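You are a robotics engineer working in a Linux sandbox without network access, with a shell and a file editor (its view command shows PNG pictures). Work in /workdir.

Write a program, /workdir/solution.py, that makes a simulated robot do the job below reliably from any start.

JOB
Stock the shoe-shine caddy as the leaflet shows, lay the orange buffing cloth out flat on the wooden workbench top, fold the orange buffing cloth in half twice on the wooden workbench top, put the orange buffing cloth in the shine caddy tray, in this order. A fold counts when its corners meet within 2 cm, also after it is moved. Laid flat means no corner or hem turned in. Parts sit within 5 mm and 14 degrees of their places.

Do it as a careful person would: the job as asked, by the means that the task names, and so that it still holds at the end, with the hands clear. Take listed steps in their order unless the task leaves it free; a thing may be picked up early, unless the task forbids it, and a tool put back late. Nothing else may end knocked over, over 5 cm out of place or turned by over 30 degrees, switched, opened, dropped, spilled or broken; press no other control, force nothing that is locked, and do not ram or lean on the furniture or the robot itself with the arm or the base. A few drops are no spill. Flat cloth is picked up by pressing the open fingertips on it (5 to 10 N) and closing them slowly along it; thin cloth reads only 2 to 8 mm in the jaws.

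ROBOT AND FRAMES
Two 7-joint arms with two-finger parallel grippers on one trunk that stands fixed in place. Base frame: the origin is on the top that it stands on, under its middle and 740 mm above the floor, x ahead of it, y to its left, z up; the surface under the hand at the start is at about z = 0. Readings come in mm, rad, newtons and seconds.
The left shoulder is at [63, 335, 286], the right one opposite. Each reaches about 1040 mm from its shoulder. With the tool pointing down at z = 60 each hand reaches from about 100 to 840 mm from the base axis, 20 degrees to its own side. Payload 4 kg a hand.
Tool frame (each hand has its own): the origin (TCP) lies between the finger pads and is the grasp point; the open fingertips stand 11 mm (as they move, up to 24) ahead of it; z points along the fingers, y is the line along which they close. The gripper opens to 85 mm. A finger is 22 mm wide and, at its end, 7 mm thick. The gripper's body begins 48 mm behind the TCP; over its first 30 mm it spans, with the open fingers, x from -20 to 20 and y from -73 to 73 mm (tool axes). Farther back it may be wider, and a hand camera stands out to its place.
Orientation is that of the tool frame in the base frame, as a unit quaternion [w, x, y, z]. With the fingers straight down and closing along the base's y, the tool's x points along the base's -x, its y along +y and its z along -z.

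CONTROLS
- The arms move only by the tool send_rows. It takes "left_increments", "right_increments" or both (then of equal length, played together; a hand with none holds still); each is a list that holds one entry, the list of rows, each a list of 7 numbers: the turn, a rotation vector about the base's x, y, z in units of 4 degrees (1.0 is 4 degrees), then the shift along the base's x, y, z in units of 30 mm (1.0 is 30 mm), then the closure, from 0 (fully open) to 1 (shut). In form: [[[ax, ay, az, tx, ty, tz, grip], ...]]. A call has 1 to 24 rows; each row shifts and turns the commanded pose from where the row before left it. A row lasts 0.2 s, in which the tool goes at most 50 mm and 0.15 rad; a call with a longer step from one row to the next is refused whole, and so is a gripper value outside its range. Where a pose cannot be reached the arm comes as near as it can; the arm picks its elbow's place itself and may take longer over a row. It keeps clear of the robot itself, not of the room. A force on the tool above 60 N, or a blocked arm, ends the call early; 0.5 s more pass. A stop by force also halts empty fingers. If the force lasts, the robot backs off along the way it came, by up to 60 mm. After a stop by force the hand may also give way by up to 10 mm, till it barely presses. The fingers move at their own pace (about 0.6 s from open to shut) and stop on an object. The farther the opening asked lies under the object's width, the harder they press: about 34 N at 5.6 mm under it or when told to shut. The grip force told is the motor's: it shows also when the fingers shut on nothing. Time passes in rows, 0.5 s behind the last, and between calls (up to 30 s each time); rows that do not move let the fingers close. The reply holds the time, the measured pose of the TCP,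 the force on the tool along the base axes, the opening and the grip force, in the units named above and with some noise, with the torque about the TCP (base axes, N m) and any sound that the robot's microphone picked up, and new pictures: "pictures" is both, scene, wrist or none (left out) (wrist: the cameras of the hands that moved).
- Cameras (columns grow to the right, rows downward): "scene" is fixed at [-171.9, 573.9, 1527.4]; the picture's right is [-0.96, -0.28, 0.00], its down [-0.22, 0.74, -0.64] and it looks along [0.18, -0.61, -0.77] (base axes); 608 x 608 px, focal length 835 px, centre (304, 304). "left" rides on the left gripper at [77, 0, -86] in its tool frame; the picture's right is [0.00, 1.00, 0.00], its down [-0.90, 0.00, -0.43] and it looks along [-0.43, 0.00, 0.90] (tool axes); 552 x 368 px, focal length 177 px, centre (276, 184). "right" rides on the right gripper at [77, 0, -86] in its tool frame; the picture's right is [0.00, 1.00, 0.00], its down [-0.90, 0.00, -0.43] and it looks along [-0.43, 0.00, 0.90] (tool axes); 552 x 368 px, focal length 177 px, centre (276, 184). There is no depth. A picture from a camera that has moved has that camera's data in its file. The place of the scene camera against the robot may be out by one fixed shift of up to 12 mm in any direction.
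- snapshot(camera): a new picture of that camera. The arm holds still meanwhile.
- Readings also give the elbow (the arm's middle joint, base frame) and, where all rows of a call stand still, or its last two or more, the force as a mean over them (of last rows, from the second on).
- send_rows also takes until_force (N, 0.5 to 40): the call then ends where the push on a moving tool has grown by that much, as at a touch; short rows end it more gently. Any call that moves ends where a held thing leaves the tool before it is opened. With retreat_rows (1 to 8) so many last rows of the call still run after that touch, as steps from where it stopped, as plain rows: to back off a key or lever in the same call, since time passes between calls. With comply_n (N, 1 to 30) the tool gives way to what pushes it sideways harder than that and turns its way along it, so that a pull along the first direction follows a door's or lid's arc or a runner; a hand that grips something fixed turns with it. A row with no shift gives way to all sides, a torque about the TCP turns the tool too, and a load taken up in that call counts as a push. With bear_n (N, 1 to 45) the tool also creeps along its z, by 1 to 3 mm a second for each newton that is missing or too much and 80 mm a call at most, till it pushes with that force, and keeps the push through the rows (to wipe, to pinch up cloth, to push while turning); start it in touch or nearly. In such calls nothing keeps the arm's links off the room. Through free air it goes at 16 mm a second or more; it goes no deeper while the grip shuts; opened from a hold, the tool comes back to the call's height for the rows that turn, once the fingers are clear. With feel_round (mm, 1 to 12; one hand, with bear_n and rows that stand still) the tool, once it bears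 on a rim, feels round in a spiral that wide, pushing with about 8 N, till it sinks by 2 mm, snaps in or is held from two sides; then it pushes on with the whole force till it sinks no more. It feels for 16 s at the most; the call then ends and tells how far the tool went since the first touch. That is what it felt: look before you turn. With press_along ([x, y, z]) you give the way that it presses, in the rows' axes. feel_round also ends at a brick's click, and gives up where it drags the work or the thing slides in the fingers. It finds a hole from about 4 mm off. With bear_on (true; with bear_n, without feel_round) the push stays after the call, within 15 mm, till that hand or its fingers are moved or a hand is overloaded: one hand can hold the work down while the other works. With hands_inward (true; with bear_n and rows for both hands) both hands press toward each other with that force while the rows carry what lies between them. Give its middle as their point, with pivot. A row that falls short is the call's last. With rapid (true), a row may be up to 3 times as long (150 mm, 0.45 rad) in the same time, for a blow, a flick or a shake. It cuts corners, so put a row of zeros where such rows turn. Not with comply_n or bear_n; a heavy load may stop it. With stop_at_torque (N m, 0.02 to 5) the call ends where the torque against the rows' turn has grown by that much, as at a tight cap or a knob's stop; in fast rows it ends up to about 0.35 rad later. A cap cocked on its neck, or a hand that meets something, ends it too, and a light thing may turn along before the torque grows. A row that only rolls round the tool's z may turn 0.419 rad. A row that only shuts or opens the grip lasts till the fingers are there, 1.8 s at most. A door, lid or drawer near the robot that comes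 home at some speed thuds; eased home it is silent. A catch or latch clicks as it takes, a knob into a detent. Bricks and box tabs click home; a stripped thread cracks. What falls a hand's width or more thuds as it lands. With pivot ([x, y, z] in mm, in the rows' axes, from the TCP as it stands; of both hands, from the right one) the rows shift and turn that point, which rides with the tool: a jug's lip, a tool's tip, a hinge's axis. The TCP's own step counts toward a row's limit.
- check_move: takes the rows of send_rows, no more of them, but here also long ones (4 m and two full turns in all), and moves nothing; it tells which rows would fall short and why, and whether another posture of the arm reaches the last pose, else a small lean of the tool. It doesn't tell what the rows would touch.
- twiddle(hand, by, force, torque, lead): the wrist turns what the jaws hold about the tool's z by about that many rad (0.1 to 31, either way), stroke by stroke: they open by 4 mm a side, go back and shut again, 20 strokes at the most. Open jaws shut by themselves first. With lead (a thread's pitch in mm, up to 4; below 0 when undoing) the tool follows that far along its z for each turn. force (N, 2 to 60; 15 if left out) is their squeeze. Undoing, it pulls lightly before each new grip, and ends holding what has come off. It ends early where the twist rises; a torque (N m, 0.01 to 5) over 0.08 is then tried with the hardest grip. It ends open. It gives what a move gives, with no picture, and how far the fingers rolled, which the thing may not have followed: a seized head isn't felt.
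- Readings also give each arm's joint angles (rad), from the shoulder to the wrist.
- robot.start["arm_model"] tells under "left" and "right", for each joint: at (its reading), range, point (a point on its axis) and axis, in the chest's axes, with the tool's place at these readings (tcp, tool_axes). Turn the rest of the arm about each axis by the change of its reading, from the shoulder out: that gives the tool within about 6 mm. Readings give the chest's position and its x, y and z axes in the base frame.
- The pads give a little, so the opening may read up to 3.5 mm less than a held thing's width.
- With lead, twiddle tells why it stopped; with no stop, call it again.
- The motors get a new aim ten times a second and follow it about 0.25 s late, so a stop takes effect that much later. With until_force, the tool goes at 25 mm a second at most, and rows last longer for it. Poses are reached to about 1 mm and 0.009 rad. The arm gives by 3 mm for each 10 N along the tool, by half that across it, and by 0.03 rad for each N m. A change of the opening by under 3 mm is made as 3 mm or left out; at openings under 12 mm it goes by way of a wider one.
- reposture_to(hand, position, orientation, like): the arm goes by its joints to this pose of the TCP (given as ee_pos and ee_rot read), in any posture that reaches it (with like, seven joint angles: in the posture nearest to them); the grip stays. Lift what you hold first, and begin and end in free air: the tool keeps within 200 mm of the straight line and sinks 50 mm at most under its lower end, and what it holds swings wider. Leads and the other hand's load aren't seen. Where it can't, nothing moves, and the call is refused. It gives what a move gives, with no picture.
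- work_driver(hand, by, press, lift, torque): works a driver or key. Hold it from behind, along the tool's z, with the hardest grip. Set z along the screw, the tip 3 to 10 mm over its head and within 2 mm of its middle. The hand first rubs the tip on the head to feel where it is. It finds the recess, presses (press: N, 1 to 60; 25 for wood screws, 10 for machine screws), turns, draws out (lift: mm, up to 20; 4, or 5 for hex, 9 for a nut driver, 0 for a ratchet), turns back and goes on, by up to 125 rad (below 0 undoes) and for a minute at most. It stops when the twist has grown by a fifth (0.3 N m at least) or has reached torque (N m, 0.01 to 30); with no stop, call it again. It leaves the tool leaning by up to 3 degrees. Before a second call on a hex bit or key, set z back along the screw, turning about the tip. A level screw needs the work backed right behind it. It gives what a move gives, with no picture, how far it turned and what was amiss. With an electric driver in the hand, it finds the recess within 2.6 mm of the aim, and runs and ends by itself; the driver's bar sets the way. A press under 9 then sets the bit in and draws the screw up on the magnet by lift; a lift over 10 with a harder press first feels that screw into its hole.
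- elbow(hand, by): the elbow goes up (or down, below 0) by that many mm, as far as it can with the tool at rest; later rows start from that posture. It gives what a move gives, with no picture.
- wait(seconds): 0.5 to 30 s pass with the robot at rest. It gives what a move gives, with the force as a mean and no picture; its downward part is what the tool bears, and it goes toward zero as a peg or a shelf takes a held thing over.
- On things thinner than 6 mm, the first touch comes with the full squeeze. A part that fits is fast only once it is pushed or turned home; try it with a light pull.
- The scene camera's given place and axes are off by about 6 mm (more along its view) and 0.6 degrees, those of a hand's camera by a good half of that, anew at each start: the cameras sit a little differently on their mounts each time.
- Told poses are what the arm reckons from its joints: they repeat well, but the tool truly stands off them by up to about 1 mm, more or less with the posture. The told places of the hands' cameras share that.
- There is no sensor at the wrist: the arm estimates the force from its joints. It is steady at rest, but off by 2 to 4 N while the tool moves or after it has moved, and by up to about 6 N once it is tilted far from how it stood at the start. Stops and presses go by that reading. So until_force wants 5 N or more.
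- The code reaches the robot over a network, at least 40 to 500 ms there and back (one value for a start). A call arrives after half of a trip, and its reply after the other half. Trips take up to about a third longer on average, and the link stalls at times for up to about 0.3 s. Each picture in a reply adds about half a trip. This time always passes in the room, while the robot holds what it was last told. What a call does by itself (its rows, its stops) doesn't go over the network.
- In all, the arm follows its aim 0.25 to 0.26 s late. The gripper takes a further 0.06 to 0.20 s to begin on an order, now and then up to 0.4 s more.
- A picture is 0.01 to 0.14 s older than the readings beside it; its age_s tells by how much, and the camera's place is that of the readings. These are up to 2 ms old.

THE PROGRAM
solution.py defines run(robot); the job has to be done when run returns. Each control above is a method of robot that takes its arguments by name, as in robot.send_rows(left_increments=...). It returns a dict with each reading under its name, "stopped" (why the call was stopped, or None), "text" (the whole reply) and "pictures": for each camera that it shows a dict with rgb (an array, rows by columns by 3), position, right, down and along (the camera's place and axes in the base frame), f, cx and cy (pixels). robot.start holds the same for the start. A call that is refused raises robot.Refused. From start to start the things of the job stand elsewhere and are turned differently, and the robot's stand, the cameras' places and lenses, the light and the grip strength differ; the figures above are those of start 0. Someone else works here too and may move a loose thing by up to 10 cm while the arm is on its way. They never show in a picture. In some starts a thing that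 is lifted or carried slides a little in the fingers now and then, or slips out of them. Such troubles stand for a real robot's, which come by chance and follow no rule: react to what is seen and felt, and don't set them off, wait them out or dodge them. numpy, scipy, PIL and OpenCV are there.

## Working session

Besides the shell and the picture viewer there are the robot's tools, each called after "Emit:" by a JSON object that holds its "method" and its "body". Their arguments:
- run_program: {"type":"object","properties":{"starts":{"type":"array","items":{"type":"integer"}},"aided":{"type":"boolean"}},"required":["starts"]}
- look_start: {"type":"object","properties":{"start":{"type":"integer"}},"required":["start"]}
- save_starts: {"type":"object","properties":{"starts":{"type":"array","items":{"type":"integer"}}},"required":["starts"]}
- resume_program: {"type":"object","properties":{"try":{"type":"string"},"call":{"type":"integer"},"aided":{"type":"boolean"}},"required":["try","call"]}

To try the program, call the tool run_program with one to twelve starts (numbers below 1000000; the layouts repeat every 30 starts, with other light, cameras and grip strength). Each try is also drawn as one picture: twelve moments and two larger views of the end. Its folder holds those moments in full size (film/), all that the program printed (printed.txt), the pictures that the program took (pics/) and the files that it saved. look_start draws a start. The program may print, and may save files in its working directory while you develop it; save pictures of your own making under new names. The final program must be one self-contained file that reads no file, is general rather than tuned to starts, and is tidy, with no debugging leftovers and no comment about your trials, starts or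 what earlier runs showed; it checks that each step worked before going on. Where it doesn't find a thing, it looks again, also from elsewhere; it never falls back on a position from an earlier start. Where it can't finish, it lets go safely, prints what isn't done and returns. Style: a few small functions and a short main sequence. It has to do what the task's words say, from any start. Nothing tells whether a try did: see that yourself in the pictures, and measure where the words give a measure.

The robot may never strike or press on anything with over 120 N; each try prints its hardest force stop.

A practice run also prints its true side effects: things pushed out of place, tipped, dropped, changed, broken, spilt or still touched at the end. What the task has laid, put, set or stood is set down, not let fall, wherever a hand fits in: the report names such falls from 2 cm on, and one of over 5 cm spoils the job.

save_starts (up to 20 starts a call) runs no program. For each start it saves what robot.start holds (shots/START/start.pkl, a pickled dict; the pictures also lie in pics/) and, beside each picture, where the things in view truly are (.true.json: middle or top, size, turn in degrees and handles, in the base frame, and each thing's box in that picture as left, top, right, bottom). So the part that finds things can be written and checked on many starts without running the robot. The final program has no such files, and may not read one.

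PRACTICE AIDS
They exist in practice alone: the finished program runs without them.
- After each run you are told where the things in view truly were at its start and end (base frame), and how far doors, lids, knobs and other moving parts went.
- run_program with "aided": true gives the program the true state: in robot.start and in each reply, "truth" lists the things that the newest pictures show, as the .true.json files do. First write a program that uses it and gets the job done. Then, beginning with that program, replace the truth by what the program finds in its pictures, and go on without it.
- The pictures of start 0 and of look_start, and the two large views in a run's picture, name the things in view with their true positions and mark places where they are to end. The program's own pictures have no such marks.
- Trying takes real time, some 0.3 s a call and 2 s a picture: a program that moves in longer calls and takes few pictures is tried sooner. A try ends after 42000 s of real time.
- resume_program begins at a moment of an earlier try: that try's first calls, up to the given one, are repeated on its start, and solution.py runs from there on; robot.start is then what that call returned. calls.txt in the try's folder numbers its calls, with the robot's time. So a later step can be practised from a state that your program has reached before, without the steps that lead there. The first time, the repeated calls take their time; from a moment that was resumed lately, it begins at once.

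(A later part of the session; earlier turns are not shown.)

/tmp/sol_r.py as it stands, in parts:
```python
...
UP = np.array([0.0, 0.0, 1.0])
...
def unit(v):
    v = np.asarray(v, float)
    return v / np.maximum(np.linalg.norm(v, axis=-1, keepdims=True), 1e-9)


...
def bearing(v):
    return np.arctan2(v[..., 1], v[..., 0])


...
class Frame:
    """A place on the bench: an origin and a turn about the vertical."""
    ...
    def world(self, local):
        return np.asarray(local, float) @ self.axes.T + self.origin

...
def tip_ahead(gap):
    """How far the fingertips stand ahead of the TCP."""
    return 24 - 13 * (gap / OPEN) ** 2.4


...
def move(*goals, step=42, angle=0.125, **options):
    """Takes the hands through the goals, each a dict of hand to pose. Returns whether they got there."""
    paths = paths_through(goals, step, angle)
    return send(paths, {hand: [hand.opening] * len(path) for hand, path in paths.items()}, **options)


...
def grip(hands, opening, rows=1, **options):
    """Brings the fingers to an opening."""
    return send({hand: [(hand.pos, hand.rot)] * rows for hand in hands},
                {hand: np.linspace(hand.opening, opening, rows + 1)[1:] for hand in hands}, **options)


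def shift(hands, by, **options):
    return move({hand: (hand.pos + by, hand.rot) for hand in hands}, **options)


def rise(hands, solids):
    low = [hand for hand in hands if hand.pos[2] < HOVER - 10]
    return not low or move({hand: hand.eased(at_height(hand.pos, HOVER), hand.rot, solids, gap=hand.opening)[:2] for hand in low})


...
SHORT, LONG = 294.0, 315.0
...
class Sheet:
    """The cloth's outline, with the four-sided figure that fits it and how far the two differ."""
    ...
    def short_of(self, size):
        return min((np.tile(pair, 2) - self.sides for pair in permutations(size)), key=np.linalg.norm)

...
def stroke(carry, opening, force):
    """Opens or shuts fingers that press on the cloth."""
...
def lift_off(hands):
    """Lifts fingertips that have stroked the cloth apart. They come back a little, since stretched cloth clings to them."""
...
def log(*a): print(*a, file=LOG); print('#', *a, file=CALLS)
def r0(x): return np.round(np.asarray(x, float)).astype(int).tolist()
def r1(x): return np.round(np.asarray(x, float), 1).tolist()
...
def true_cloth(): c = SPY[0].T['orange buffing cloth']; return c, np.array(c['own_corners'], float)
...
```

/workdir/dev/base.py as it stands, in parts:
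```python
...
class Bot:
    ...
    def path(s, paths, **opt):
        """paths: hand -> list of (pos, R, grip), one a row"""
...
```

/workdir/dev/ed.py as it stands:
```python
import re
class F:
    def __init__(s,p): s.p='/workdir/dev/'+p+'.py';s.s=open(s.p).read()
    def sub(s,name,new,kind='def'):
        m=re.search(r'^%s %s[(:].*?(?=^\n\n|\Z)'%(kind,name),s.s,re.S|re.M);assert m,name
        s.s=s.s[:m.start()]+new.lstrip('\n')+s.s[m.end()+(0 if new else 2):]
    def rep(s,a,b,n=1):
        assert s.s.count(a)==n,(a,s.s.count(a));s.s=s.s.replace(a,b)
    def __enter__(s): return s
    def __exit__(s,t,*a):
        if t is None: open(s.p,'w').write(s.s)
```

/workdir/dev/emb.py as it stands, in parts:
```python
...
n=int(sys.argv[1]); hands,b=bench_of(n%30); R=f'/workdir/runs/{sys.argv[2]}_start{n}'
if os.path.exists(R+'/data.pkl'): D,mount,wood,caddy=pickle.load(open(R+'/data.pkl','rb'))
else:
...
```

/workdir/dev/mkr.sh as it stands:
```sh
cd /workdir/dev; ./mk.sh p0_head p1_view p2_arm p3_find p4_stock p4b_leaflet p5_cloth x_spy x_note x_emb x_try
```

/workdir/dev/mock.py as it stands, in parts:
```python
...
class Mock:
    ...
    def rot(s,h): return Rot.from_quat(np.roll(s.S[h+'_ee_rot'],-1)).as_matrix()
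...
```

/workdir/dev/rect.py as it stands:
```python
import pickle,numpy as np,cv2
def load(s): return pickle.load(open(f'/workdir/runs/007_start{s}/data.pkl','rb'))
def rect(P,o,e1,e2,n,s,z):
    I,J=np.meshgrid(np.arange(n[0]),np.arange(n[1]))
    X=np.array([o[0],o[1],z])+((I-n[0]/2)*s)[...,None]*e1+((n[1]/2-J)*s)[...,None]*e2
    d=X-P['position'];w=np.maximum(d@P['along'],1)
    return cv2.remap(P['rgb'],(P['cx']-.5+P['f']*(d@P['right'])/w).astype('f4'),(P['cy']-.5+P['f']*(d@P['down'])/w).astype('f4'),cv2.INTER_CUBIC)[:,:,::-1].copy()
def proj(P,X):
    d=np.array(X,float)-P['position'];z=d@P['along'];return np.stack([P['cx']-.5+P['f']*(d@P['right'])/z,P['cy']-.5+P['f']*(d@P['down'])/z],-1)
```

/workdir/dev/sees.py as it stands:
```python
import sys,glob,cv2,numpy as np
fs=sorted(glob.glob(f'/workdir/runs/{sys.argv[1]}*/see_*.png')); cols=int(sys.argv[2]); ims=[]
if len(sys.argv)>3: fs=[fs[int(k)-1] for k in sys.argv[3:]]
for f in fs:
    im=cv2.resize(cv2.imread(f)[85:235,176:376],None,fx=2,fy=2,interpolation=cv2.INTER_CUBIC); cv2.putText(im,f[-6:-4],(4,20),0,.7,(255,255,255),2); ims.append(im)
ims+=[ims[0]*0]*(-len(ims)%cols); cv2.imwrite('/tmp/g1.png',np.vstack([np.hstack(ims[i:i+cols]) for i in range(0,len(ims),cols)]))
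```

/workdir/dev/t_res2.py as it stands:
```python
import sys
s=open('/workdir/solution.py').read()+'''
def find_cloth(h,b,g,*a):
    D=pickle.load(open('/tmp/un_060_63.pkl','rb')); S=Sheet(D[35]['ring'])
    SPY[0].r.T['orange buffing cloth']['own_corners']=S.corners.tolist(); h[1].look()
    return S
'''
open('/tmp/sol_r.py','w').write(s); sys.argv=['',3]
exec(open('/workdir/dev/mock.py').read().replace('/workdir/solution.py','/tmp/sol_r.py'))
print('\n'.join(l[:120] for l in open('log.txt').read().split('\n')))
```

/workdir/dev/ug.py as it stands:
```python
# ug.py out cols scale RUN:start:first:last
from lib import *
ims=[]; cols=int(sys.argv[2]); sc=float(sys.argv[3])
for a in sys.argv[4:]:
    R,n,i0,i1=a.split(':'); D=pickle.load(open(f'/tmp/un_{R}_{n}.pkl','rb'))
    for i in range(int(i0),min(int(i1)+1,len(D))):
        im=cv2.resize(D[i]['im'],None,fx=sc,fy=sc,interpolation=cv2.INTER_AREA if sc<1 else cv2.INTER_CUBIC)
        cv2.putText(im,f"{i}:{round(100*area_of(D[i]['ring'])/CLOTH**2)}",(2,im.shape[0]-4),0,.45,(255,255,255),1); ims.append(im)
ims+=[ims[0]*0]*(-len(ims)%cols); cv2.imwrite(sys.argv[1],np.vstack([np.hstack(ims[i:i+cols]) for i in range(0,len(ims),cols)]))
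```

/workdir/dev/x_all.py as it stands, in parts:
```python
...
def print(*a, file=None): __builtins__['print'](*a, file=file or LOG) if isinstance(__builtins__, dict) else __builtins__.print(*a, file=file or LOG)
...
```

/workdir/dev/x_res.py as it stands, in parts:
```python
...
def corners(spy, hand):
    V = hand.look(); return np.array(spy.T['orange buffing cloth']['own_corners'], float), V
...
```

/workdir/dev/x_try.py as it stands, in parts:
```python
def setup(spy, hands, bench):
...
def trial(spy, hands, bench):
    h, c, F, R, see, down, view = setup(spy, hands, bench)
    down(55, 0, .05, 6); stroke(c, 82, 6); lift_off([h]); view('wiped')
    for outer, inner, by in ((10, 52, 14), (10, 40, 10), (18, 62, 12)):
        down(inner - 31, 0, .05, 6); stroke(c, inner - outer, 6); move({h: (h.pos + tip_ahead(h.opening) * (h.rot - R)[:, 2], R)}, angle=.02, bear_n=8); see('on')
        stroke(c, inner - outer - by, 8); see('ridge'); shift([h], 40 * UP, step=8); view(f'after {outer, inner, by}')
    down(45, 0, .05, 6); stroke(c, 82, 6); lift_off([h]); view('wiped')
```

View /tmp/g1.png

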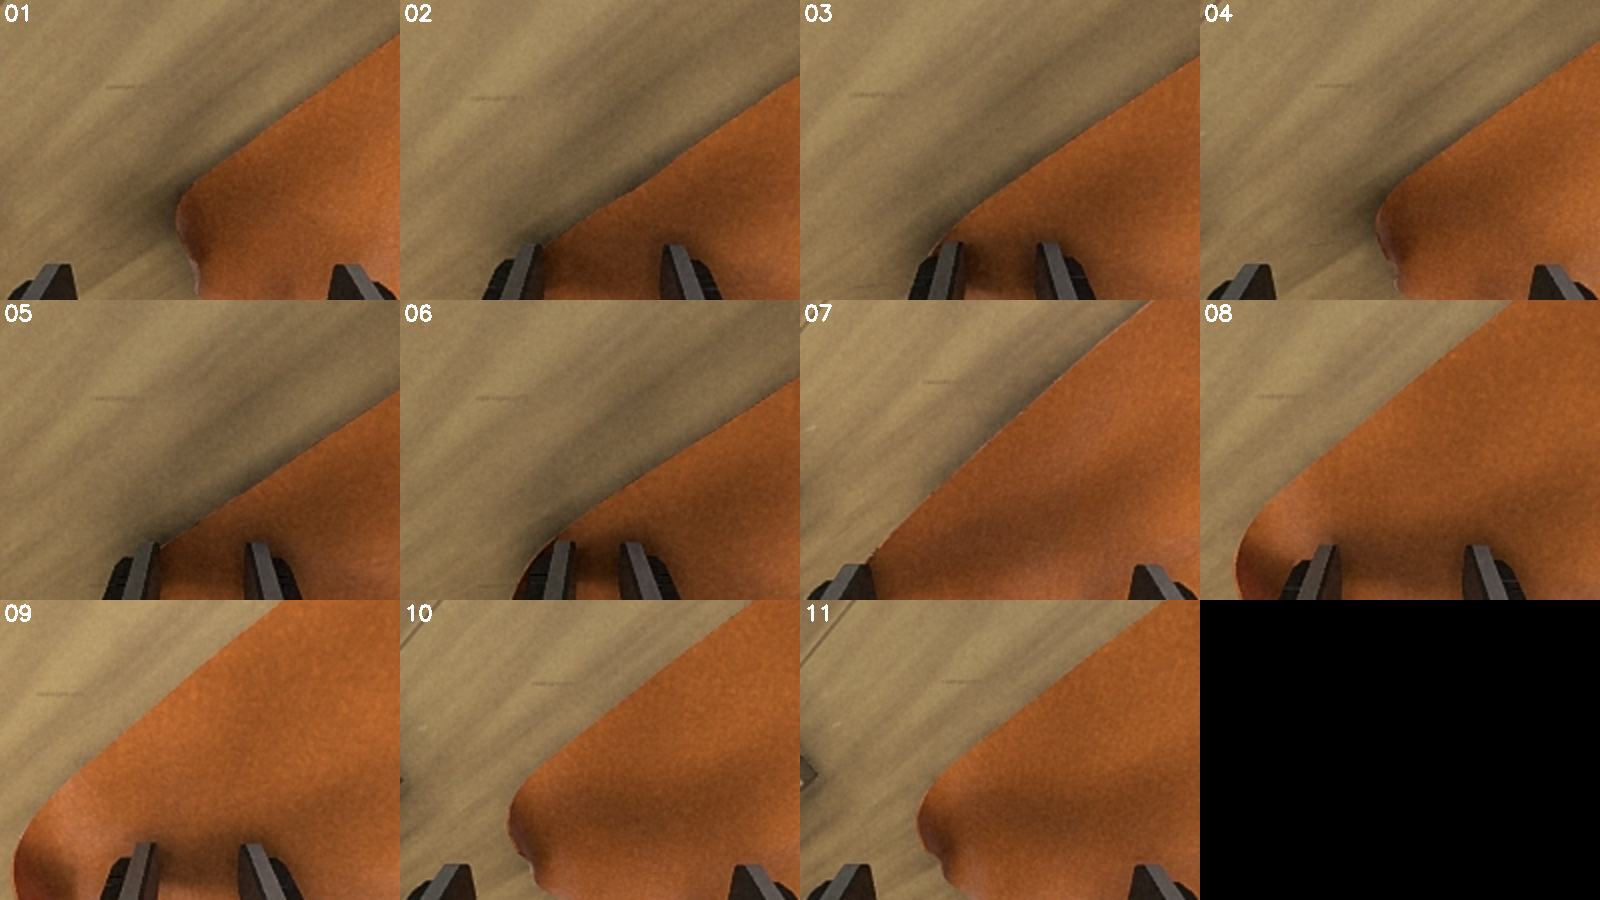

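```bash
cd /workdir/dev; python3 - <<'E'
from ed import F
with F('x_try') as f:
    f.rep("h.gap, r0(h.force))","h.gap, r0(h.force), 'roll', round(float(h.rot[2, 1] * (h.rot[:, 1] @ out)), 3))")
    f.rep("n = [0]\n","n = CTX.setdefault('n', [0]); log('blunt', r1(sheet.blunt[k])); F = Frame(*corner[:2], bearing(out))\n")
    f.rep("F.world([0, 0, 62])","F.world([-25, 0, 62])")
    f.rep("out = unit(corner - edge)","out = unit(unit(corner - sheet.corners[k - 1]) + unit(corner - sheet.corners[k - 3]))")
    f.rep("k = sheet.blunt.argmax()","k = np.linalg.norm(sheet.corners - true_cloth()[1][1], axis=1).argmin()")
    f.sub('trial','''def trial(spy, hands, bench):
    h, c, F, R, see, down, view = setup(spy, hands, bench)
    down(86, 0, .05, 6); stroke(c, 82, 6); lift_off([h]); view('wiped')
    for outer, inner, to, force in ((12, 60, 22, 14), (10, 46, 14, 14)):
        rise(hands, bench.solids); h, c, F, R, see, down, view = setup(spy, hands, bench)
        down(inner, 0, .05, 6); stroke(c, inner - outer, 6); move({h: (h.pos + tip_ahead(h.opening) * (h.rot - R)[:, 2], R)}, angle=.02, bear_n=8); grip([h], h.opening, 4, bear_n=force); see('on')
        stroke(c, inner - outer - 12, force); see('half'); stroke(c, to, force); see('ridge'); stroke(c, inner - outer + 6, 6); see('opened'); lift_off([h]); view(f'after {outer, inner, to}')
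    rise(hands, bench.solids); setup(spy, hands, bench)
''')
E
bash mkr.sh; python3 t_res2.py 2>&1 | tail -3
```

```text
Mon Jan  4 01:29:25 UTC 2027
[(50, [('right', 0.0)]), (50, [('right', 0.0)])] [587, -345, 3]
blunt 15.3
```

Emit:
{"method": "resume_program", "body": {"try": "060_start63", "call": 919, "aided": true}}

```text
start 63: the program ran to its end; ended at 2298 s after 69 calls; force stops 0; side effects: none; picture: runs/063_start63/film.png
truly, at the start (base frame, mm): black polish tin middle [13.0, -775.0, 21.0], turned -149.0 degrees; tan polish tin middle [138.0, -784.0, 19.0], turned -27.0 degrees; leather cream bottle middle [117.0, -712.0, 48.0], turned -90.0 degrees; polish dauber middle [232.0, -752.0, 55.0], turned 76.0 degrees; orange buffing cloth middle [254.0, -198.0, 18.0], its own corners [[209.0, -168.0, 1.0], [153.0, -216.0, 11.0], [315.0, -169.0, 1.0], [297.0, -103.0, 2.0]], 22% lying open; wooden workbench top top [340.0, -340.0, 0.0], turned -90.0 degrees; shine caddy tray top [181.0, -535.0, 18.0], turned -90.0 degrees; caddy leaflet middle [442.0, -398.0, 133.0], turned -90.0 degrees; wooden shine caddy middle [145.0, -535.0, 28.0], turned -90.0 degrees; blue work t-shirt middle [482.0, 143.0, 44.0], its own corners (two of the hem, then the upper outer ends) [[388.0, 135.0, 4.0], [492.0, 162.0, 2.0], [401.0, 14.0, 12.0], [413.0, 202.0, 1.0]], the middle of its top edge [592.0, 111.0, 4.0], 12% lying open; shining board middle [145.0, -590.0, 6.0], turned -90.0 degrees
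truly, at the end (base frame, mm): black polish tin middle [34.0, -460.0, 30.0], turned -37.0 degrees; tan polish tin middle [35.0, -526.0, 30.0], turned 25.0 degrees; leather cream bottle middle [34.0, -579.0, 54.0], turned -90.0 degrees; polish dauber middle [36.0, -622.0, 61.0], turned 35.0 degrees; orange buffing cloth middle [482.0, -218.0, 3.0], its own corners [[529.0, -364.0, 23.0], [345.0, -363.0, 20.0], [355.0, -58.0, 1.0], [567.0, -76.0, 15.0]], 82% lying open; wooden workbench top top [340.0, -340.0, 0.0], turned -90.0 degrees; shine caddy tray top [181.0, -535.0, 18.0], turned -90.0 degrees; caddy leaflet middle [473.0, -689.0, 133.0], turned -94.0 degrees; wooden shine caddy middle [145.0, -535.0, 28.0], turned -90.0 degrees
```

```bash
cd /workdir/runs/063_start63; grep -v -e "^\[" -e share log.txt | cut -c1-170; python3 /workdir/dev/sees.py 063 4
```

```text
blunt 30.0
1 wiped 2212 tip [-17.0, -1.6, 27.0] hand [-24.6, 0.4, 50.7] 84.8 [-3, 1, 1] roll 0.054
blunt 13.8
2 on 2233 tip [11.2, 2.0, 9.0] hand [-38.0, -0.1, 2.7] 49.3 [0, 2, 13] roll 0.041
3 half 2235 tip [-0.2, 4.6, 8.0] hand [-43.6, 0.7, 1.6] 37.5 [-1, 0, 15] roll 0.04
4 ridge 2236 tip [-13.6, 3.6, 8.0] hand [-48.1, 0.5, 1.4] 19.9 [-2, -2, 17] roll 0.053
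5 opened 2238 tip [17.6, -0.0, 10.0] hand [-33.4, -1.0, 3.1] 54.9 [0, 0, 6] roll 0.045
6 after (12, 60, 22) 2245 tip [4.2, 0.4, 24.0] hand [-25.4, -0.3, 51.0] 85.1 [-1, 0, 3] roll 0.051
blunt 11.3
7 on 2270 tip [-3.2, -0.0, 1.0] hand [-28.6, 0.6, 2.9] 36.4 [-2, 1, 14] roll 0.047
8 half 2271 tip [-3.2, -0.0, 1.0] hand [-35.2, 0.8, 2.2] 24.9 [-1, 2, 15] roll 0.046
9 ridge 2273 tip [-11.0, 1.9, 1.0] hand [-39.4, 0.7, 2.0] 14.3 [-1, 0, 14] roll 0.048
10 opened 2274 tip [-13.1, -1.7, 20.0] hand [-25.8, 0.5, 3.6] 42.3 [-2, 1, 7] roll 0.055
11 after (10, 46, 14) 2280 tip [-12.3, -2.4, 20.0] hand [-24.6, -0.4, 50.9] 85.1 [-2, -1, 0] roll 0.05
blunt 8.5
```

View /tmp/g1.png

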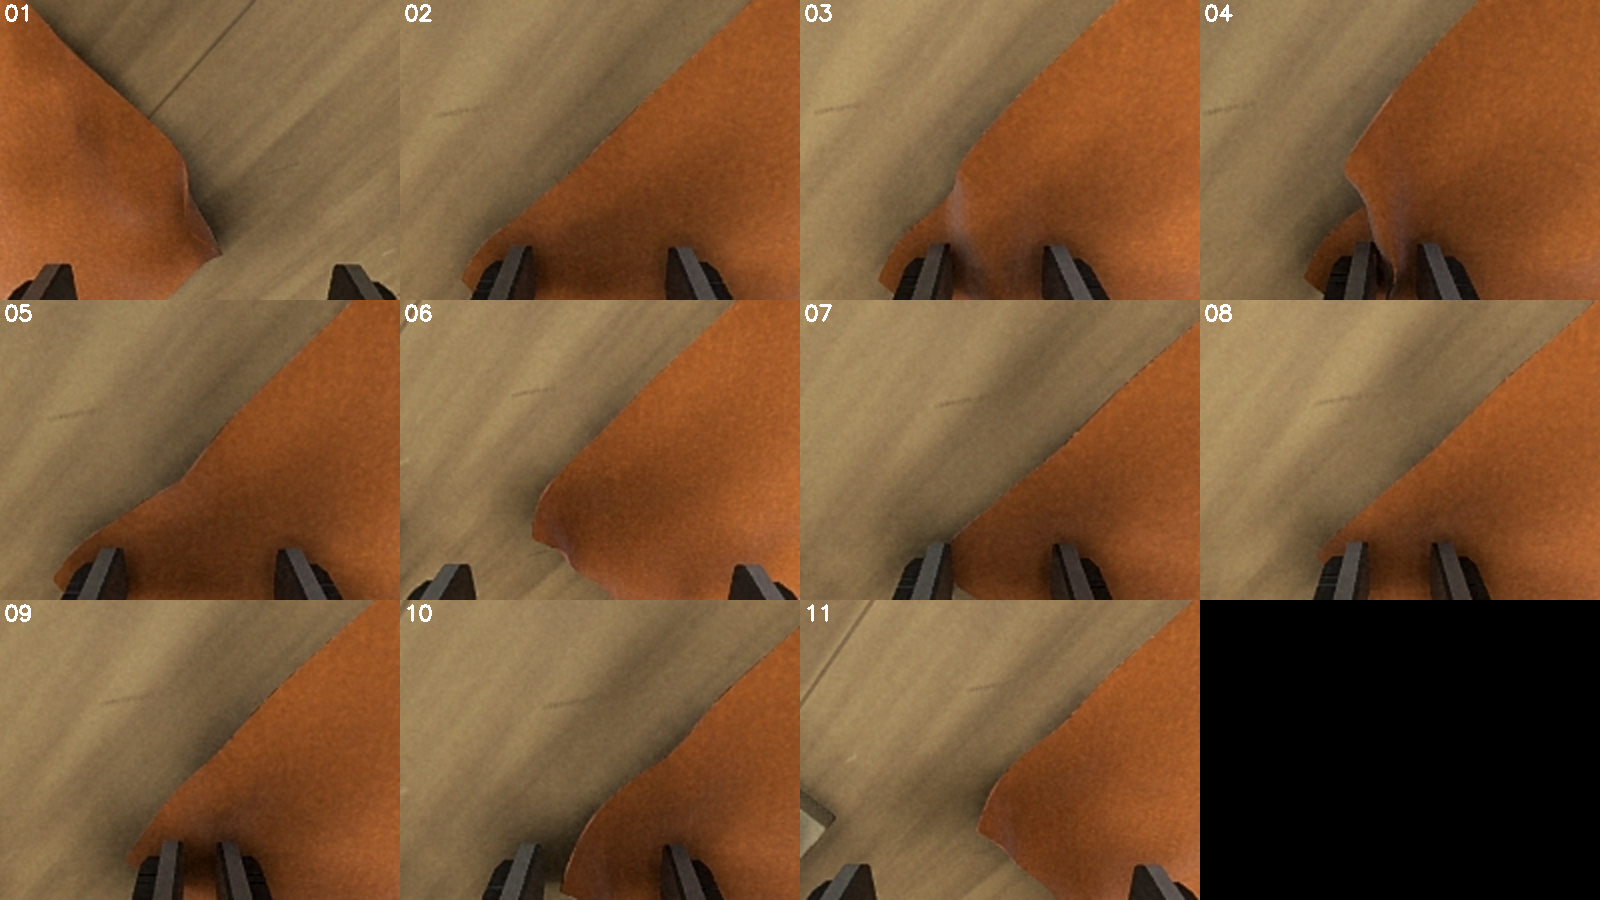

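```bash
cd /workdir/dev; python3 - <<'E'
from ed import F
with F('x_try') as f:
    f.rep("R = c.poses[h][1][1];","R = c.poses[h][1][1].copy();")
    f.sub('trial','''def trial(spy, hands, bench):
    h, c, F, R, see, down, view = setup(spy, hands, bench)
    down(94, 14, .06, 6); stroke(c, 84, 6); lift_off([h]); view('wiped')
    for outer, inner, to, force in ((9, 51, 20, 8), (9, 41, 16, 8)):
        rise(hands, bench.solids); h, c, F, R, see, down, view = setup(spy, hands, bench)
        down(inner + 42, inner - outer, 0, 6); shift([h], 5 * UP); shift([h], 42 * F.axes[:, 0], step=8); grip([h], h.opening, 5, bear_n=force); see('on')
        stroke(c, inner - outer - 10, force); see('half'); stroke(c, to, force); see('ridge'); stroke(c, inner - outer, 6); see('opened'); lift_off([h]); view(f'after {outer, inner, to}')
    rise(hands, bench.solids); setup(spy, hands, bench)
''')
E
bash mkr.sh; python3 t_res2.py 2>&1 | tail -3
```

```text
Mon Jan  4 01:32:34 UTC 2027
[(50, [('right', 0.0)]), (50, [('right', 0.0)])] [587, -345, 3]
blunt 15.3
```

Emit:
{"method": "resume_program", "body": {"try": "060_start63", "call": 919, "aided": true}}

```text
start 63: the program ran to its end; ended at 2296 s after 69 calls; force stops 0; side effects: none; picture: runs/064_start63/film.png
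truly, at the start (base frame, mm): black polish tin middle [13.0, -775.0, 21.0], turned -149.0 degrees; tan polish tin middle [138.0, -784.0, 19.0], turned -27.0 degrees; leather cream bottle middle [117.0, -712.0, 48.0], turned -90.0 degrees; polish dauber middle [232.0, -752.0, 55.0], turned 76.0 degrees; orange buffing cloth middle [254.0, -198.0, 18.0], its own corners [[209.0, -168.0, 1.0], [153.0, -216.0, 11.0], [315.0, -169.0, 1.0], [297.0, -103.0, 2.0]], 22% lying open; wooden workbench top top [340.0, -340.0, 0.0], turned -90.0 degrees; shine caddy tray top [181.0, -535.0, 18.0], turned -90.0 degrees; caddy leaflet middle [442.0, -398.0, 133.0], turned -90.0 degrees; wooden shine caddy middle [145.0, -535.0, 28.0], turned -90.0 degrees; blue work t-shirt middle [482.0, 143.0, 44.0], its own corners (two of the hem, then the upper outer ends) [[388.0, 135.0, 4.0], [492.0, 162.0, 2.0], [401.0, 14.0, 12.0], [413.0, 202.0, 1.0]], the middle of its top edge [592.0, 111.0, 4.0], 12% lying open; shining board middle [145.0, -590.0, 6.0], turned -90.0 degrees
truly, at the end (base frame, mm): black polish tin middle [34.0, -460.0, 30.0], turned -37.0 degrees; tan polish tin middle [35.0, -526.0, 30.0], turned 25.0 degrees; leather cream bottle middle [34.0, -579.0, 54.0], turned -90.0 degrees; polish dauber middle [36.0, -622.0, 61.0], turned 35.0 degrees; orange buffing cloth middle [485.0, -215.0, 3.0], its own corners [[535.0, -362.0, 22.0], [357.0, -366.0, 4.0], [356.0, -56.0, 1.0], [569.0, -72.0, 15.0]], 82% lying open; wooden workbench top top [340.0, -340.0, 0.0], turned -90.0 degrees; shine caddy tray top [181.0, -535.0, 18.0], turned -90.0 degrees; caddy leaflet middle [473.0, -689.0, 133.0], turned -94.0 degrees
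```

```bash
cd /workdir/runs/064_start63; grep -v -e "^\[" -e share log.txt | cut -c1-170; python3 /workdir/dev/sees.py 064 4
```

```text
blunt 30.0
1 wiped 2212 tip [-23.7, 1.7, 29.0] hand [-25.5, -0.4, 50.4] 84.8 [-2, 1, 1] roll -0.001
blunt 13.9
2 on 2233 tip [16.2, 3.2, 7.0] hand [-31.0, 0.4, 2.1] 42.0 [-1, 0, 7] roll 0.004
3 half 2234 tip [7.7, 4.6, 6.0] hand [-34.9, 0.7, 2.2] 32.5 [-3, 0, 7] roll 0.006
4 ridge 2235 tip [-4.3, 5.2, 6.0] hand [-40.7, 0.4, 2.2] 19.9 [-4, -2, 8] roll 0.009
5 opened 2236 tip [15.5, 3.9, 8.0] hand [-31.5, 0.8, 2.2] 42.8 [0, 1, 6] roll 0.004
6 after (9, 51, 20) 2243 tip [4.9, 1.7, 23.0] hand [-25.1, -0.1, 50.7] 85.1 [0, 0, 3] roll 0.003
blunt 10.9
7 on 2268 tip [-8.6, 4.4, 1.0] hand [-25.3, -0.9, 2.3] 32.8 [-1, 0, 4] roll 0.001
8 half 2270 tip [-22.1, 4.8, 1.0] hand [-30.4, -0.2, 1.5] 19.9 [-2, -1, 7] roll -0.005
9 ridge 2271 tip [-27.0, 5.4, 1.0] hand [-33.2, -0.2, 1.7] 15.1 [-3, 0, 7] roll -0.003
10 opened 2272 tip [-17.9, 6.3, 6.0] hand [-27.0, 0.3, 1.9] 32.8 [0, 1, 6] roll -0.006
11 after (9, 41, 16) 2278 tip [-15.7, 7.0, 4.0] hand [-24.8, -0.2, 49.9] 85.1 [0, 0, 1] roll 0.001
blunt 17.8
```

View /tmp/g1.png

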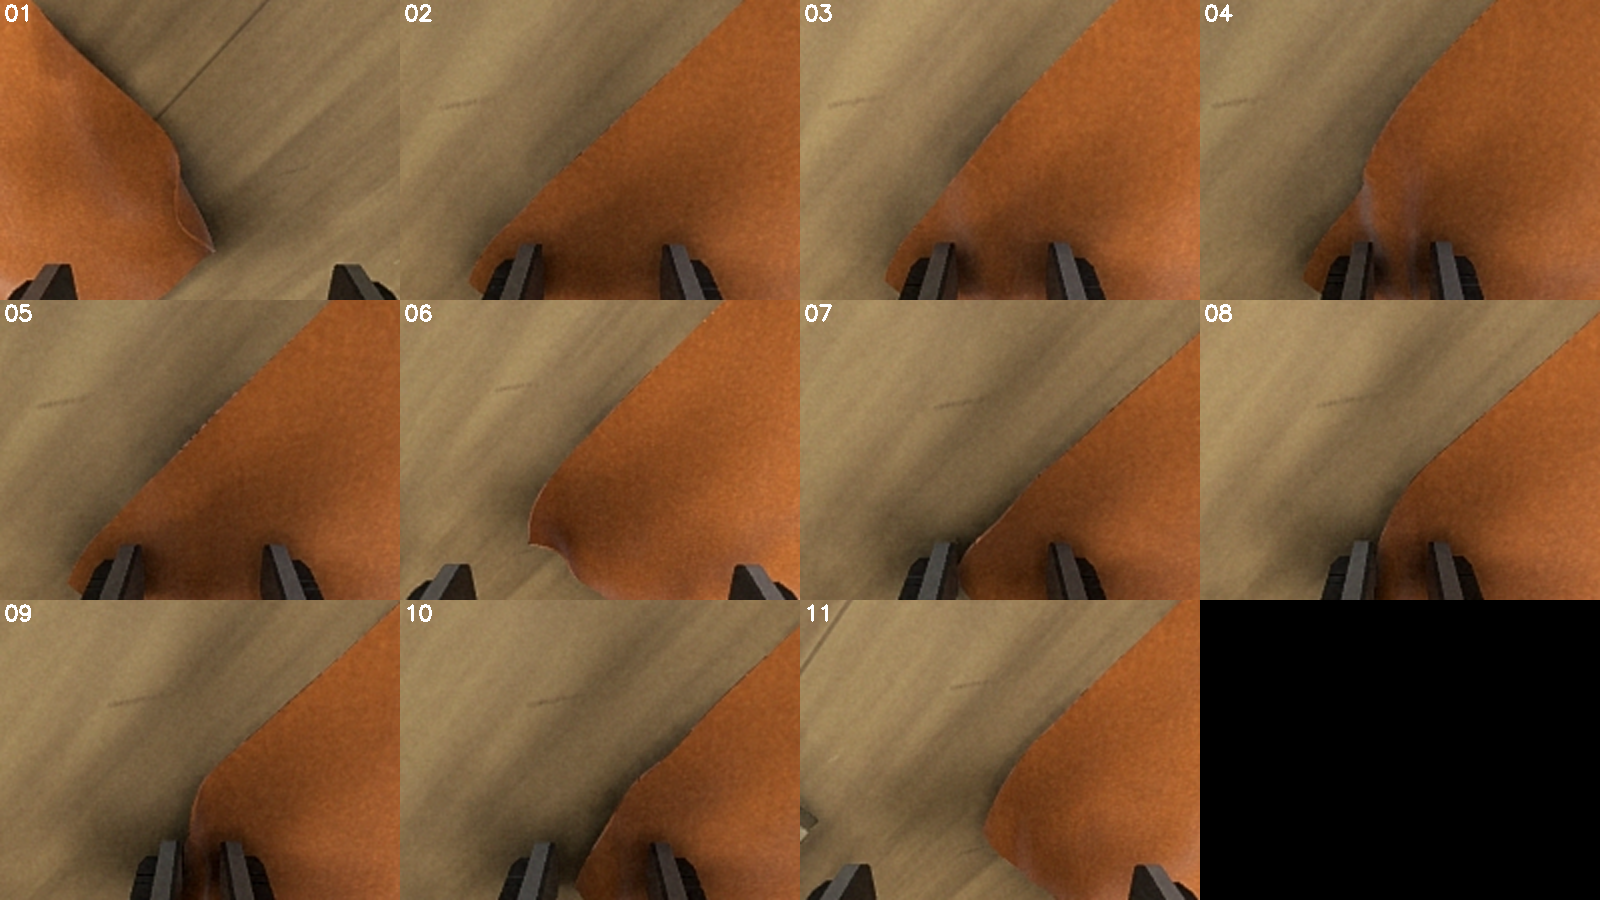

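```bash
cd /workdir/dev; python3 - <<'E'
from ed import F
with F('x_try') as f:
    f.sub('trial','''def trial(spy, hands, bench):
    for outer, inner, by in ((10, 89, 28), (10, 60, 22), (8, 56, 22)):
        rise(hands, bench.solids); h, c, F, R, see, down, view = setup(spy, hands, bench)
        down(inner, 14, .06, 6); stroke(c, inner - outer, 6); move({h: (h.pos + tip_ahead(h.opening) * (h.rot - R)[:, 2], R)}, angle=.015, bear_n=8); see('on')
        stroke(c, inner - outer - by, 8); see('ridge'); stroke(c, inner - outer + 2, 6); see('opened'); lift_off([h]); view(f'after {outer, inner, by}')
    rise(hands, bench.solids); setup(spy, hands, bench)
''')
E
bash mkr.sh; python3 t_res2.py 2>&1 | tail -3
```

```text
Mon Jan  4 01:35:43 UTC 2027
[(50, [('right', 0.0)]), (50, [('right', 0.0)])] [587, -345, 3]
blunt 15.3
```

Emit:
{"method": "resume_program", "body": {"try": "060_start63", "call": 919, "aided": true}}

```text
start 63: the program ran to its end; ended at 2299 s after 69 calls; force stops 0; side effects: none; picture: runs/065_start63/film.png
truly, at the start (base frame, mm): black polish tin middle [13.0, -775.0, 21.0], turned -149.0 degrees; tan polish tin middle [138.0, -784.0, 19.0], turned -27.0 degrees; leather cream bottle middle [117.0, -712.0, 48.0], turned -90.0 degrees; polish dauber middle [232.0, -752.0, 55.0], turned 76.0 degrees; orange buffing cloth middle [254.0, -198.0, 18.0], its own corners [[209.0, -168.0, 1.0], [153.0, -216.0, 11.0], [315.0, -169.0, 1.0], [297.0, -103.0, 2.0]], 22% lying open; wooden workbench top top [340.0, -340.0, 0.0], turned -90.0 degrees; shine caddy tray top [181.0, -535.0, 18.0], turned -90.0 degrees; caddy leaflet middle [442.0, -398.0, 133.0], turned -90.0 degrees; wooden shine caddy middle [145.0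, -535.0, 28.0], turned -90.0 degrees; blue work t-shirt middle [482.0, 143.0, 44.0], its own corners (two of the hem, then the upper outer ends) [[388.0, 135.0, 4.0], [492.0, 162.0, 2.0], [401.0, 14.0, 12.0], [413.0, 202.0, 1.0]], the middle of its top edge [592.0, 111.0, 4.0], 12% lying open; shining board middle [145.0, -590.0, 6.0], turned -90.0 degrees
truly, at the end (base frame, mm): black polish tin middle [34.0, -460.0, 30.0], turned -37.0 degrees; tan polish tin middle [35.0, -526.0, 30.0], turned 25.0 degrees; leather cream bottle middle [34.0, -579.0, 54.0], turned -90.0 degrees; polish dauber middle [36.0, -622.0, 61.0], turned 35.0 degrees; orange buffing cloth middle [486.0, -216.0, 3.0], its own corners [[535.0, -361.0, 22.0], [347.0, -366.0, 9.0], [357.0, -56.0, 1.0], [569.0, -72.0, 15.0]], 81% lying open; wooden workbench top top [340.0, -340.0, 0.0], turned -90.0 degrees; shine caddy tray top [181.0, -535.0, 18.0], turned -90.0 degrees; caddy leaflet middle [473.0, -689.0, 133.0], turned -94.0 degrees
```

```bash
cd /workdir/runs/065_start63; grep -v -e "^\[" -e share log.txt | cut -c1-170; python3 /workdir/dev/sees.py 065 4
```

```text
blunt 30.0
1 on 2207 tip [-3.0, 4.3, 0.0] hand [-50.0, 0.1, 1.7] 79.5 [-3, 0, 5] roll -0.001
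2 ridge 2209 tip [-29.1, 4.6, 0.0] hand [-62.0, 0.7, 1.8] 51.5 [-4, -3, 11] roll 0.002
3 opened 2211 tip [-3.7, 5.0, 0.0] hand [-48.3, 0.5, 1.4] 81.5 [-2, 1, 4] roll 0.002
4 after (10, 89, 28) 2217 tip [-10.8, 4.9, 14.0] hand [-25.2, -0.4, 51.2] 85.1 [0, 0, 1] roll -0.005
blunt 10.3
5 on 2237 tip [17.2, 2.8, 3.0] hand [-34.1, 0.4, 2.0] 50.4 [0, 0, 8] roll 0.008
6 ridge 2238 tip [-4.0, 2.4, 4.0] hand [-43.7, 0.3, 2.0] 28.0 [-4, -3, 12] roll 0.006
7 opened 2240 tip [19.3, 4.9, 4.0] hand [-33.9, 0.8, 2.4] 52.4 [0, 0, 4] roll 0.006
8 after (10, 60, 22) 2246 tip [9.4, 3.4, 22.0] hand [-25.1, 0.2, 50.8] 85.1 [-3, 0, 2] roll -0.001
blunt 7.9
9 on 2272 tip [-5.3, -3.4, 0.0] hand [-31.8, -0.0, 1.9] 46.8 [-2, 0, 8] roll 0.001
10 ridge 2273 tip [-26.5, -3.6, 0.0] hand [-42.6, 0.2, 1.9] 25.5 [-2, -1, 11] roll 0.006
11 opened 2275 tip [-3.1, -4.1, 0.0] hand [-31.3, -0.1, 2.0] 50.1 [0, 1, 6] roll 0.003
12 after (8, 56, 22) 2281 tip [-6.7, -3.4, 9.0] hand [-25.6, -0.2, 50.4] 84.8 [-1, 0, 2] roll 0.004
blunt 6.7
```

View /tmp/g1.png

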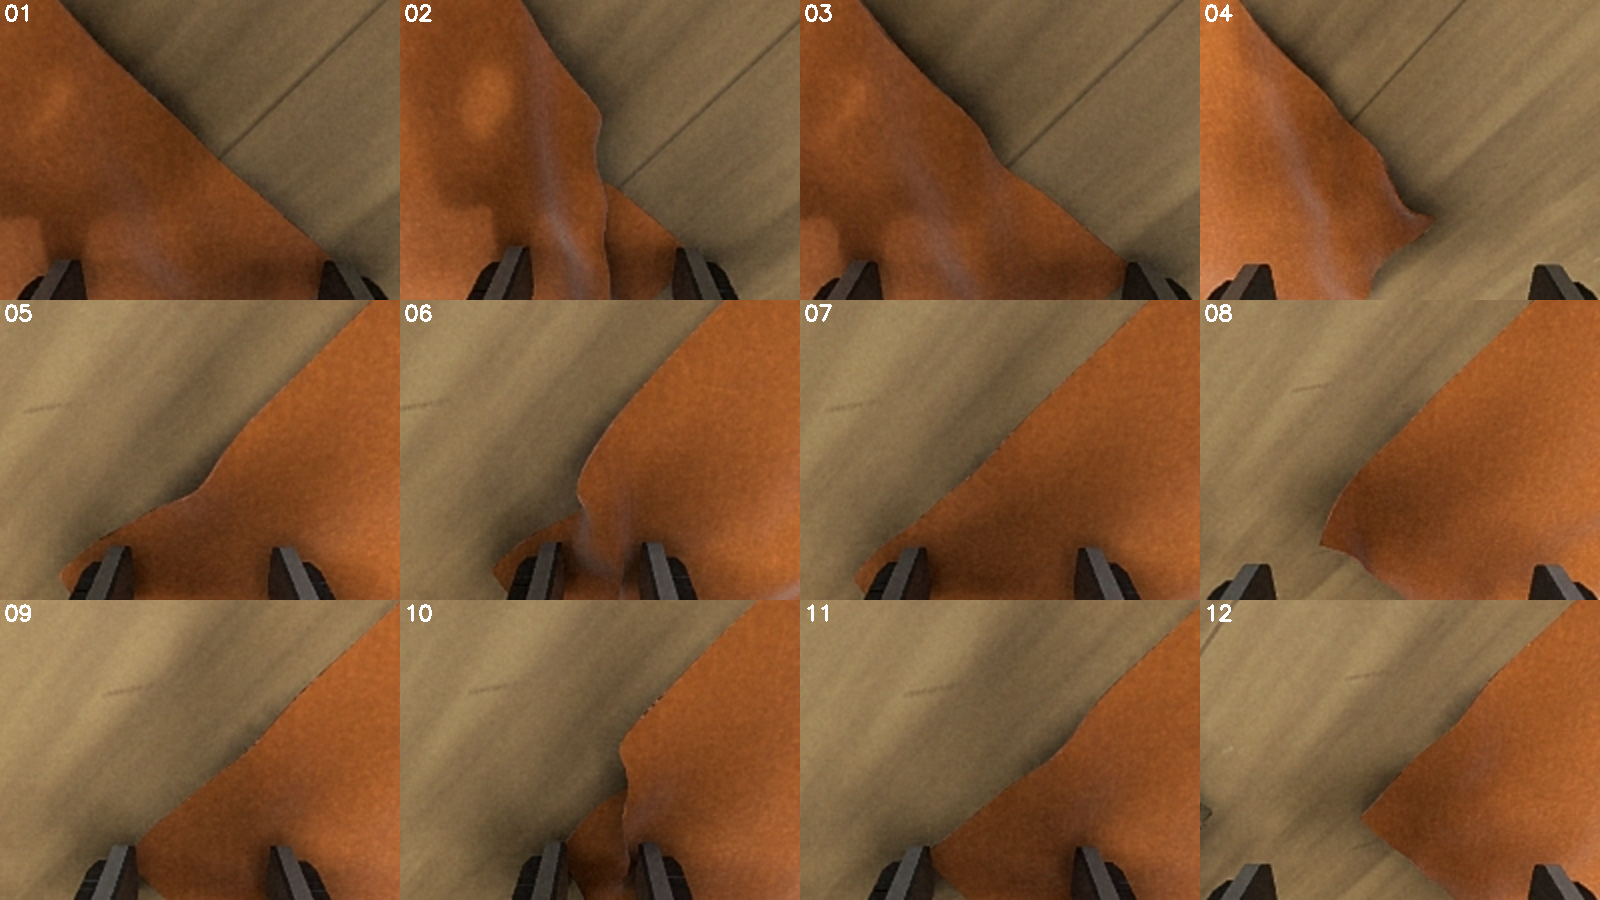

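```bash
cd /workdir/dev; python3 - <<'E'
from lib import *
for d in sorted(glob.glob('/workdir/runs/05[78]_start*')):
    if not os.path.exists(d+'/data.pkl'): continue
    D=pickle.load(open(d+'/data.pkl','rb'))[0]; last=None; line=''
    for e in D:
        if e['tag']=='flat': last=e
        if e['tag']=='f1':
            if line: print(line)
            S=Sheet(last['ring']); K=last['K']; b=[round(S.blunt[np.linalg.norm(S.corners-k,axis=1).argmin()]) for k in K]
            line=f"{d[-11:]} b{b} z{r0(K[:,2])} f1{r0(e['K'][:,2])}{sorted(round(np.linalg.norm(a-b)) for a,b in combinations(e['K'],2))[:2]}"
        if e['tag'] in('f2','f3'):
            K=e['K']; line+=f" {e['tag']}{r0(K[:,2]-18*(e['tag']=='f3'))} {max(np.linalg.norm(a-b) for a,b in combinations(K,2)):.0f}/{max(np.linalg.norm((a-b)[:2]) for a,b in combinations(K,2)):.0f}"
    if line: print(line.replace(', ',','))
E
```

```text
057_start32 b[3,1,6,2] z[4,3,1,9] f1[5,1,2,9][6,8] f2[5,1,6,3] 83/83 f3[23,8,30,14] 112/111
057_start33 b[3,2,2,6] z[6,2,13,1] f1[8,5,1,2][7,8] f2[5,2,1,12] 18/15 f3[7,2,1,12] 13/9
057_start34 b[2,4,4,5] z[6,4,2,1] f1[1,8,19,12][9,9] f2[16,7,6,4] 15/10 f3[16,9,7,5] 13/7
057_start36 b[4,2,3,4] z[1,2,6,5] f1[5,4,10,11][6,7] f2[8,2,4,5] 8/6 f3[9,1,4,7] 9/4
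057_start42 b[3,3,4,5] z[3,1,1,1] f1[6,3,2,2][5,5] f2[7,3,1,1] 197/196
/057_start8 b[4,8,5,6] z[11,1,1,1] f1[1,4,3,1][2,5] f2[14,5,3,1] 16/10 f3[12,6,3,1] 12/8
058_start35 b[4,1,1,5] z[2,6,3,26] f1[4,10,1,1][10,70] f2[8,3,1,1] 73/73 f3[11,6,1,22] 199/199
058_start37 b[2,6,5,6] z[7,1,1,11] f1[1,8,11,13][5,15] f2[14,8,10,3] 73/73 f3[21,10,11,9] 286/286
058_start43 b[7,3,3,1] z[7,5,1,6] f1[11,1,5,7][10,11] f2[4,15,3,2] 15/9 f3[6,13,4,5] 14/10
058_start44 b[4,5,4,5] z[7,3,2,2] f1[9,3,1,1][4,9] f2[4,3,1,10] 10/7 f3[5,4,1,12] 12/7
058_start45 b[5, 3, 5, 9] z[6, 1, 1, 1] f1[3, 4, 7, 3][4, 14] f2[1, 19, 19, 2] 24/16 f3[1, 7, 5, 3] 7/7
058_start45 b[8,8,6,7] z[4,1,1,1] f1[3,14,17,3][4,29] f2[1,13,15,1] 18/15 f3[1,12,11,2] 14/9
058_start46 b[6,4,9,4] z[5,3,1,14] f1[13,17,14,1][4,12] f2[3,5,7,1] 14/13 f3[7,9,10,1] 18/17
058_start47 b[2, 3, 7, 5] z[5, 1, 4, 1] f1[1, 7, 5, 3][7, 10] f2[11, 6, 4, 2] 13/10 f3[11, 7, 5, 2] 12/8
058_start47 b[5,6,5,5] z[1,14,1,1] f1[11,1,3,10][9,20]
058_start48 b[1,5,3,7] z[5,2,1,8] f1[13,5,1,1][6,13] f2[9,9,10,1] 10/6 f3[9,9,11,1] 15/11
058_start52 b[4,6,6,7] z[8,1,1,1] f1[12,1,1,10][6,9] f2[6,1,1,8] 13/10 f3[9,12,13,7] 6/3
058_start54 b[2,2,7,9] z[1,9,2,1] f1[5,1,5,7][4,9] f2[3,1,11,9] 16/14 f3[10,16,3,5] 18/12
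058_start59 b[2,2,3,2] z[8,7,14,5] f1[4,16,17,1][13,26] f2[1,2,62,11] 79/56
058_start62 b[1, 5, 6, 11] z[8, 3, 1, 1] f1[1, 5, 14, 9][5, 19] f2[17, 6, 5, 3] 24/22 f3[1, 4, 6, 7] 24/24
058_start62 b[4,7,8,5] z[7,9,2,1] f1[12,1,5,2][12,14]
```

```bash
cd /workdir/dev; python3 - <<'E'
from lib import *
for n,ii in ((67,(18,20,37,40)),(71,(13,32,35)),(65,(54,55,56,83,101,104)),(68,(20,23)),(70,(68,71)),(73,(46,49)),(64,(14,17)),(66,(13,17)),(74,(14,17))):
    D=pickle.load(open(f'/tmp/un_060_{n}.pkl','rb'))
    for i in ii:
        S=Sheet(D[i]['ring']); print(n,i,r0(S.short_of([SHORT/2,LONG/2])),r0(S.blunt),r0(S.ragged))
E
python3 ug.py /tmp/g1.png 7 1 060:67:18:20 060:71:10:10 060:71:13:13 060:65:54:56 060:65:80:83 060:68:20:23 060:70:68:68 060:70:70:71 060:73:46:46 060:73:48:49
```

```text
67 18 [6, 4, 5, -6] [3, 2, 3, 1] [1, 2, 3, 2]
67 20 [6, 1, -7, 6] [1, 5, 0, 4] [3, 2, 3, 2]
67 37 [-6, 13, 4, -4] [6, 2, 3, 3] [7, 5, 2, 3]
67 40 [1, 1, 15, 4] [2, 6, 1, 4] [4, 4, 2, 2]
71 13 [-9, 2, -3, 3] [7, 4, 4, 2] [4, 2, 3, 4]
71 32 [5, 8, 7, 1] [5, 5, 4, 1] [3, 4, 3, 2]
71 35 [6, 7, 8, 11] [3, 3, 4, 2] [2, 2, 3, 3]
65 54 [1, 3, 3, 8] [4, 5, 5, 1] [3, 3, 3, 3]
65 55 [3, 6, 1, 1] [6, 1, 3, 5] [4, 1, 2, 4]
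65 56 [4, 4, 0, 5] [6, 1, 3, 4] [3, 1, 2, 4]
65 83 [13, 68, 47, -7] [20, 10, 2, 2] [22, 7, 14, 15]
65 101 [0, 4, 7, 10] [7, 7, 3, 3] [5, 4, 2, 5]
65 104 [14, 7, 8, 6] [5, 8, 6, 3] [5, 5, 4, 3]
68 20 [1, 8, 3, 6] [4, 3, 3, 2] [3, 2, 2, 2]
68 23 [9, 4, 10, 7] [4, 5, 2, 2] [3, 4, 1, 2]
70 68 [8, 8, 0, -2] [5, 6, 5, 3] [4, 4, 3, 3]
70 71 [6, 7, 4, 7] [3, 4, 4, 7] [2, 2, 4, 5]
73 46 [-2, 3, 4, 6] [3, 4, 3, 3] [2, 2, 2, 2]
73 49 [4, 4, 6, 8] [3, 3, 3, 4] [2, 2, 3, 2]
64 14 [-1, 3, 4, 1] [3, 3, 5, 4] [2, 3, 2, 2]
64 17 [0, -2, 10, 3] [2, 10, 3, 3] [5, 6, 2, 1]
66 13 [-3, 6, 4, 2] [3, 4, 3, 4] [2, 2, 2, 2]
66 17 [3, 8, 3, 6] [4, 2, 5, 4] [2, 3, 3, 2]
74 14 [-2, 15, -3, 0] [3, 1, 3, 6] [4, 2, 3, 4]
74 17 [4, 2, 14, 4] [4, 5, 1, 5] [3, 3, 2, 4]
```

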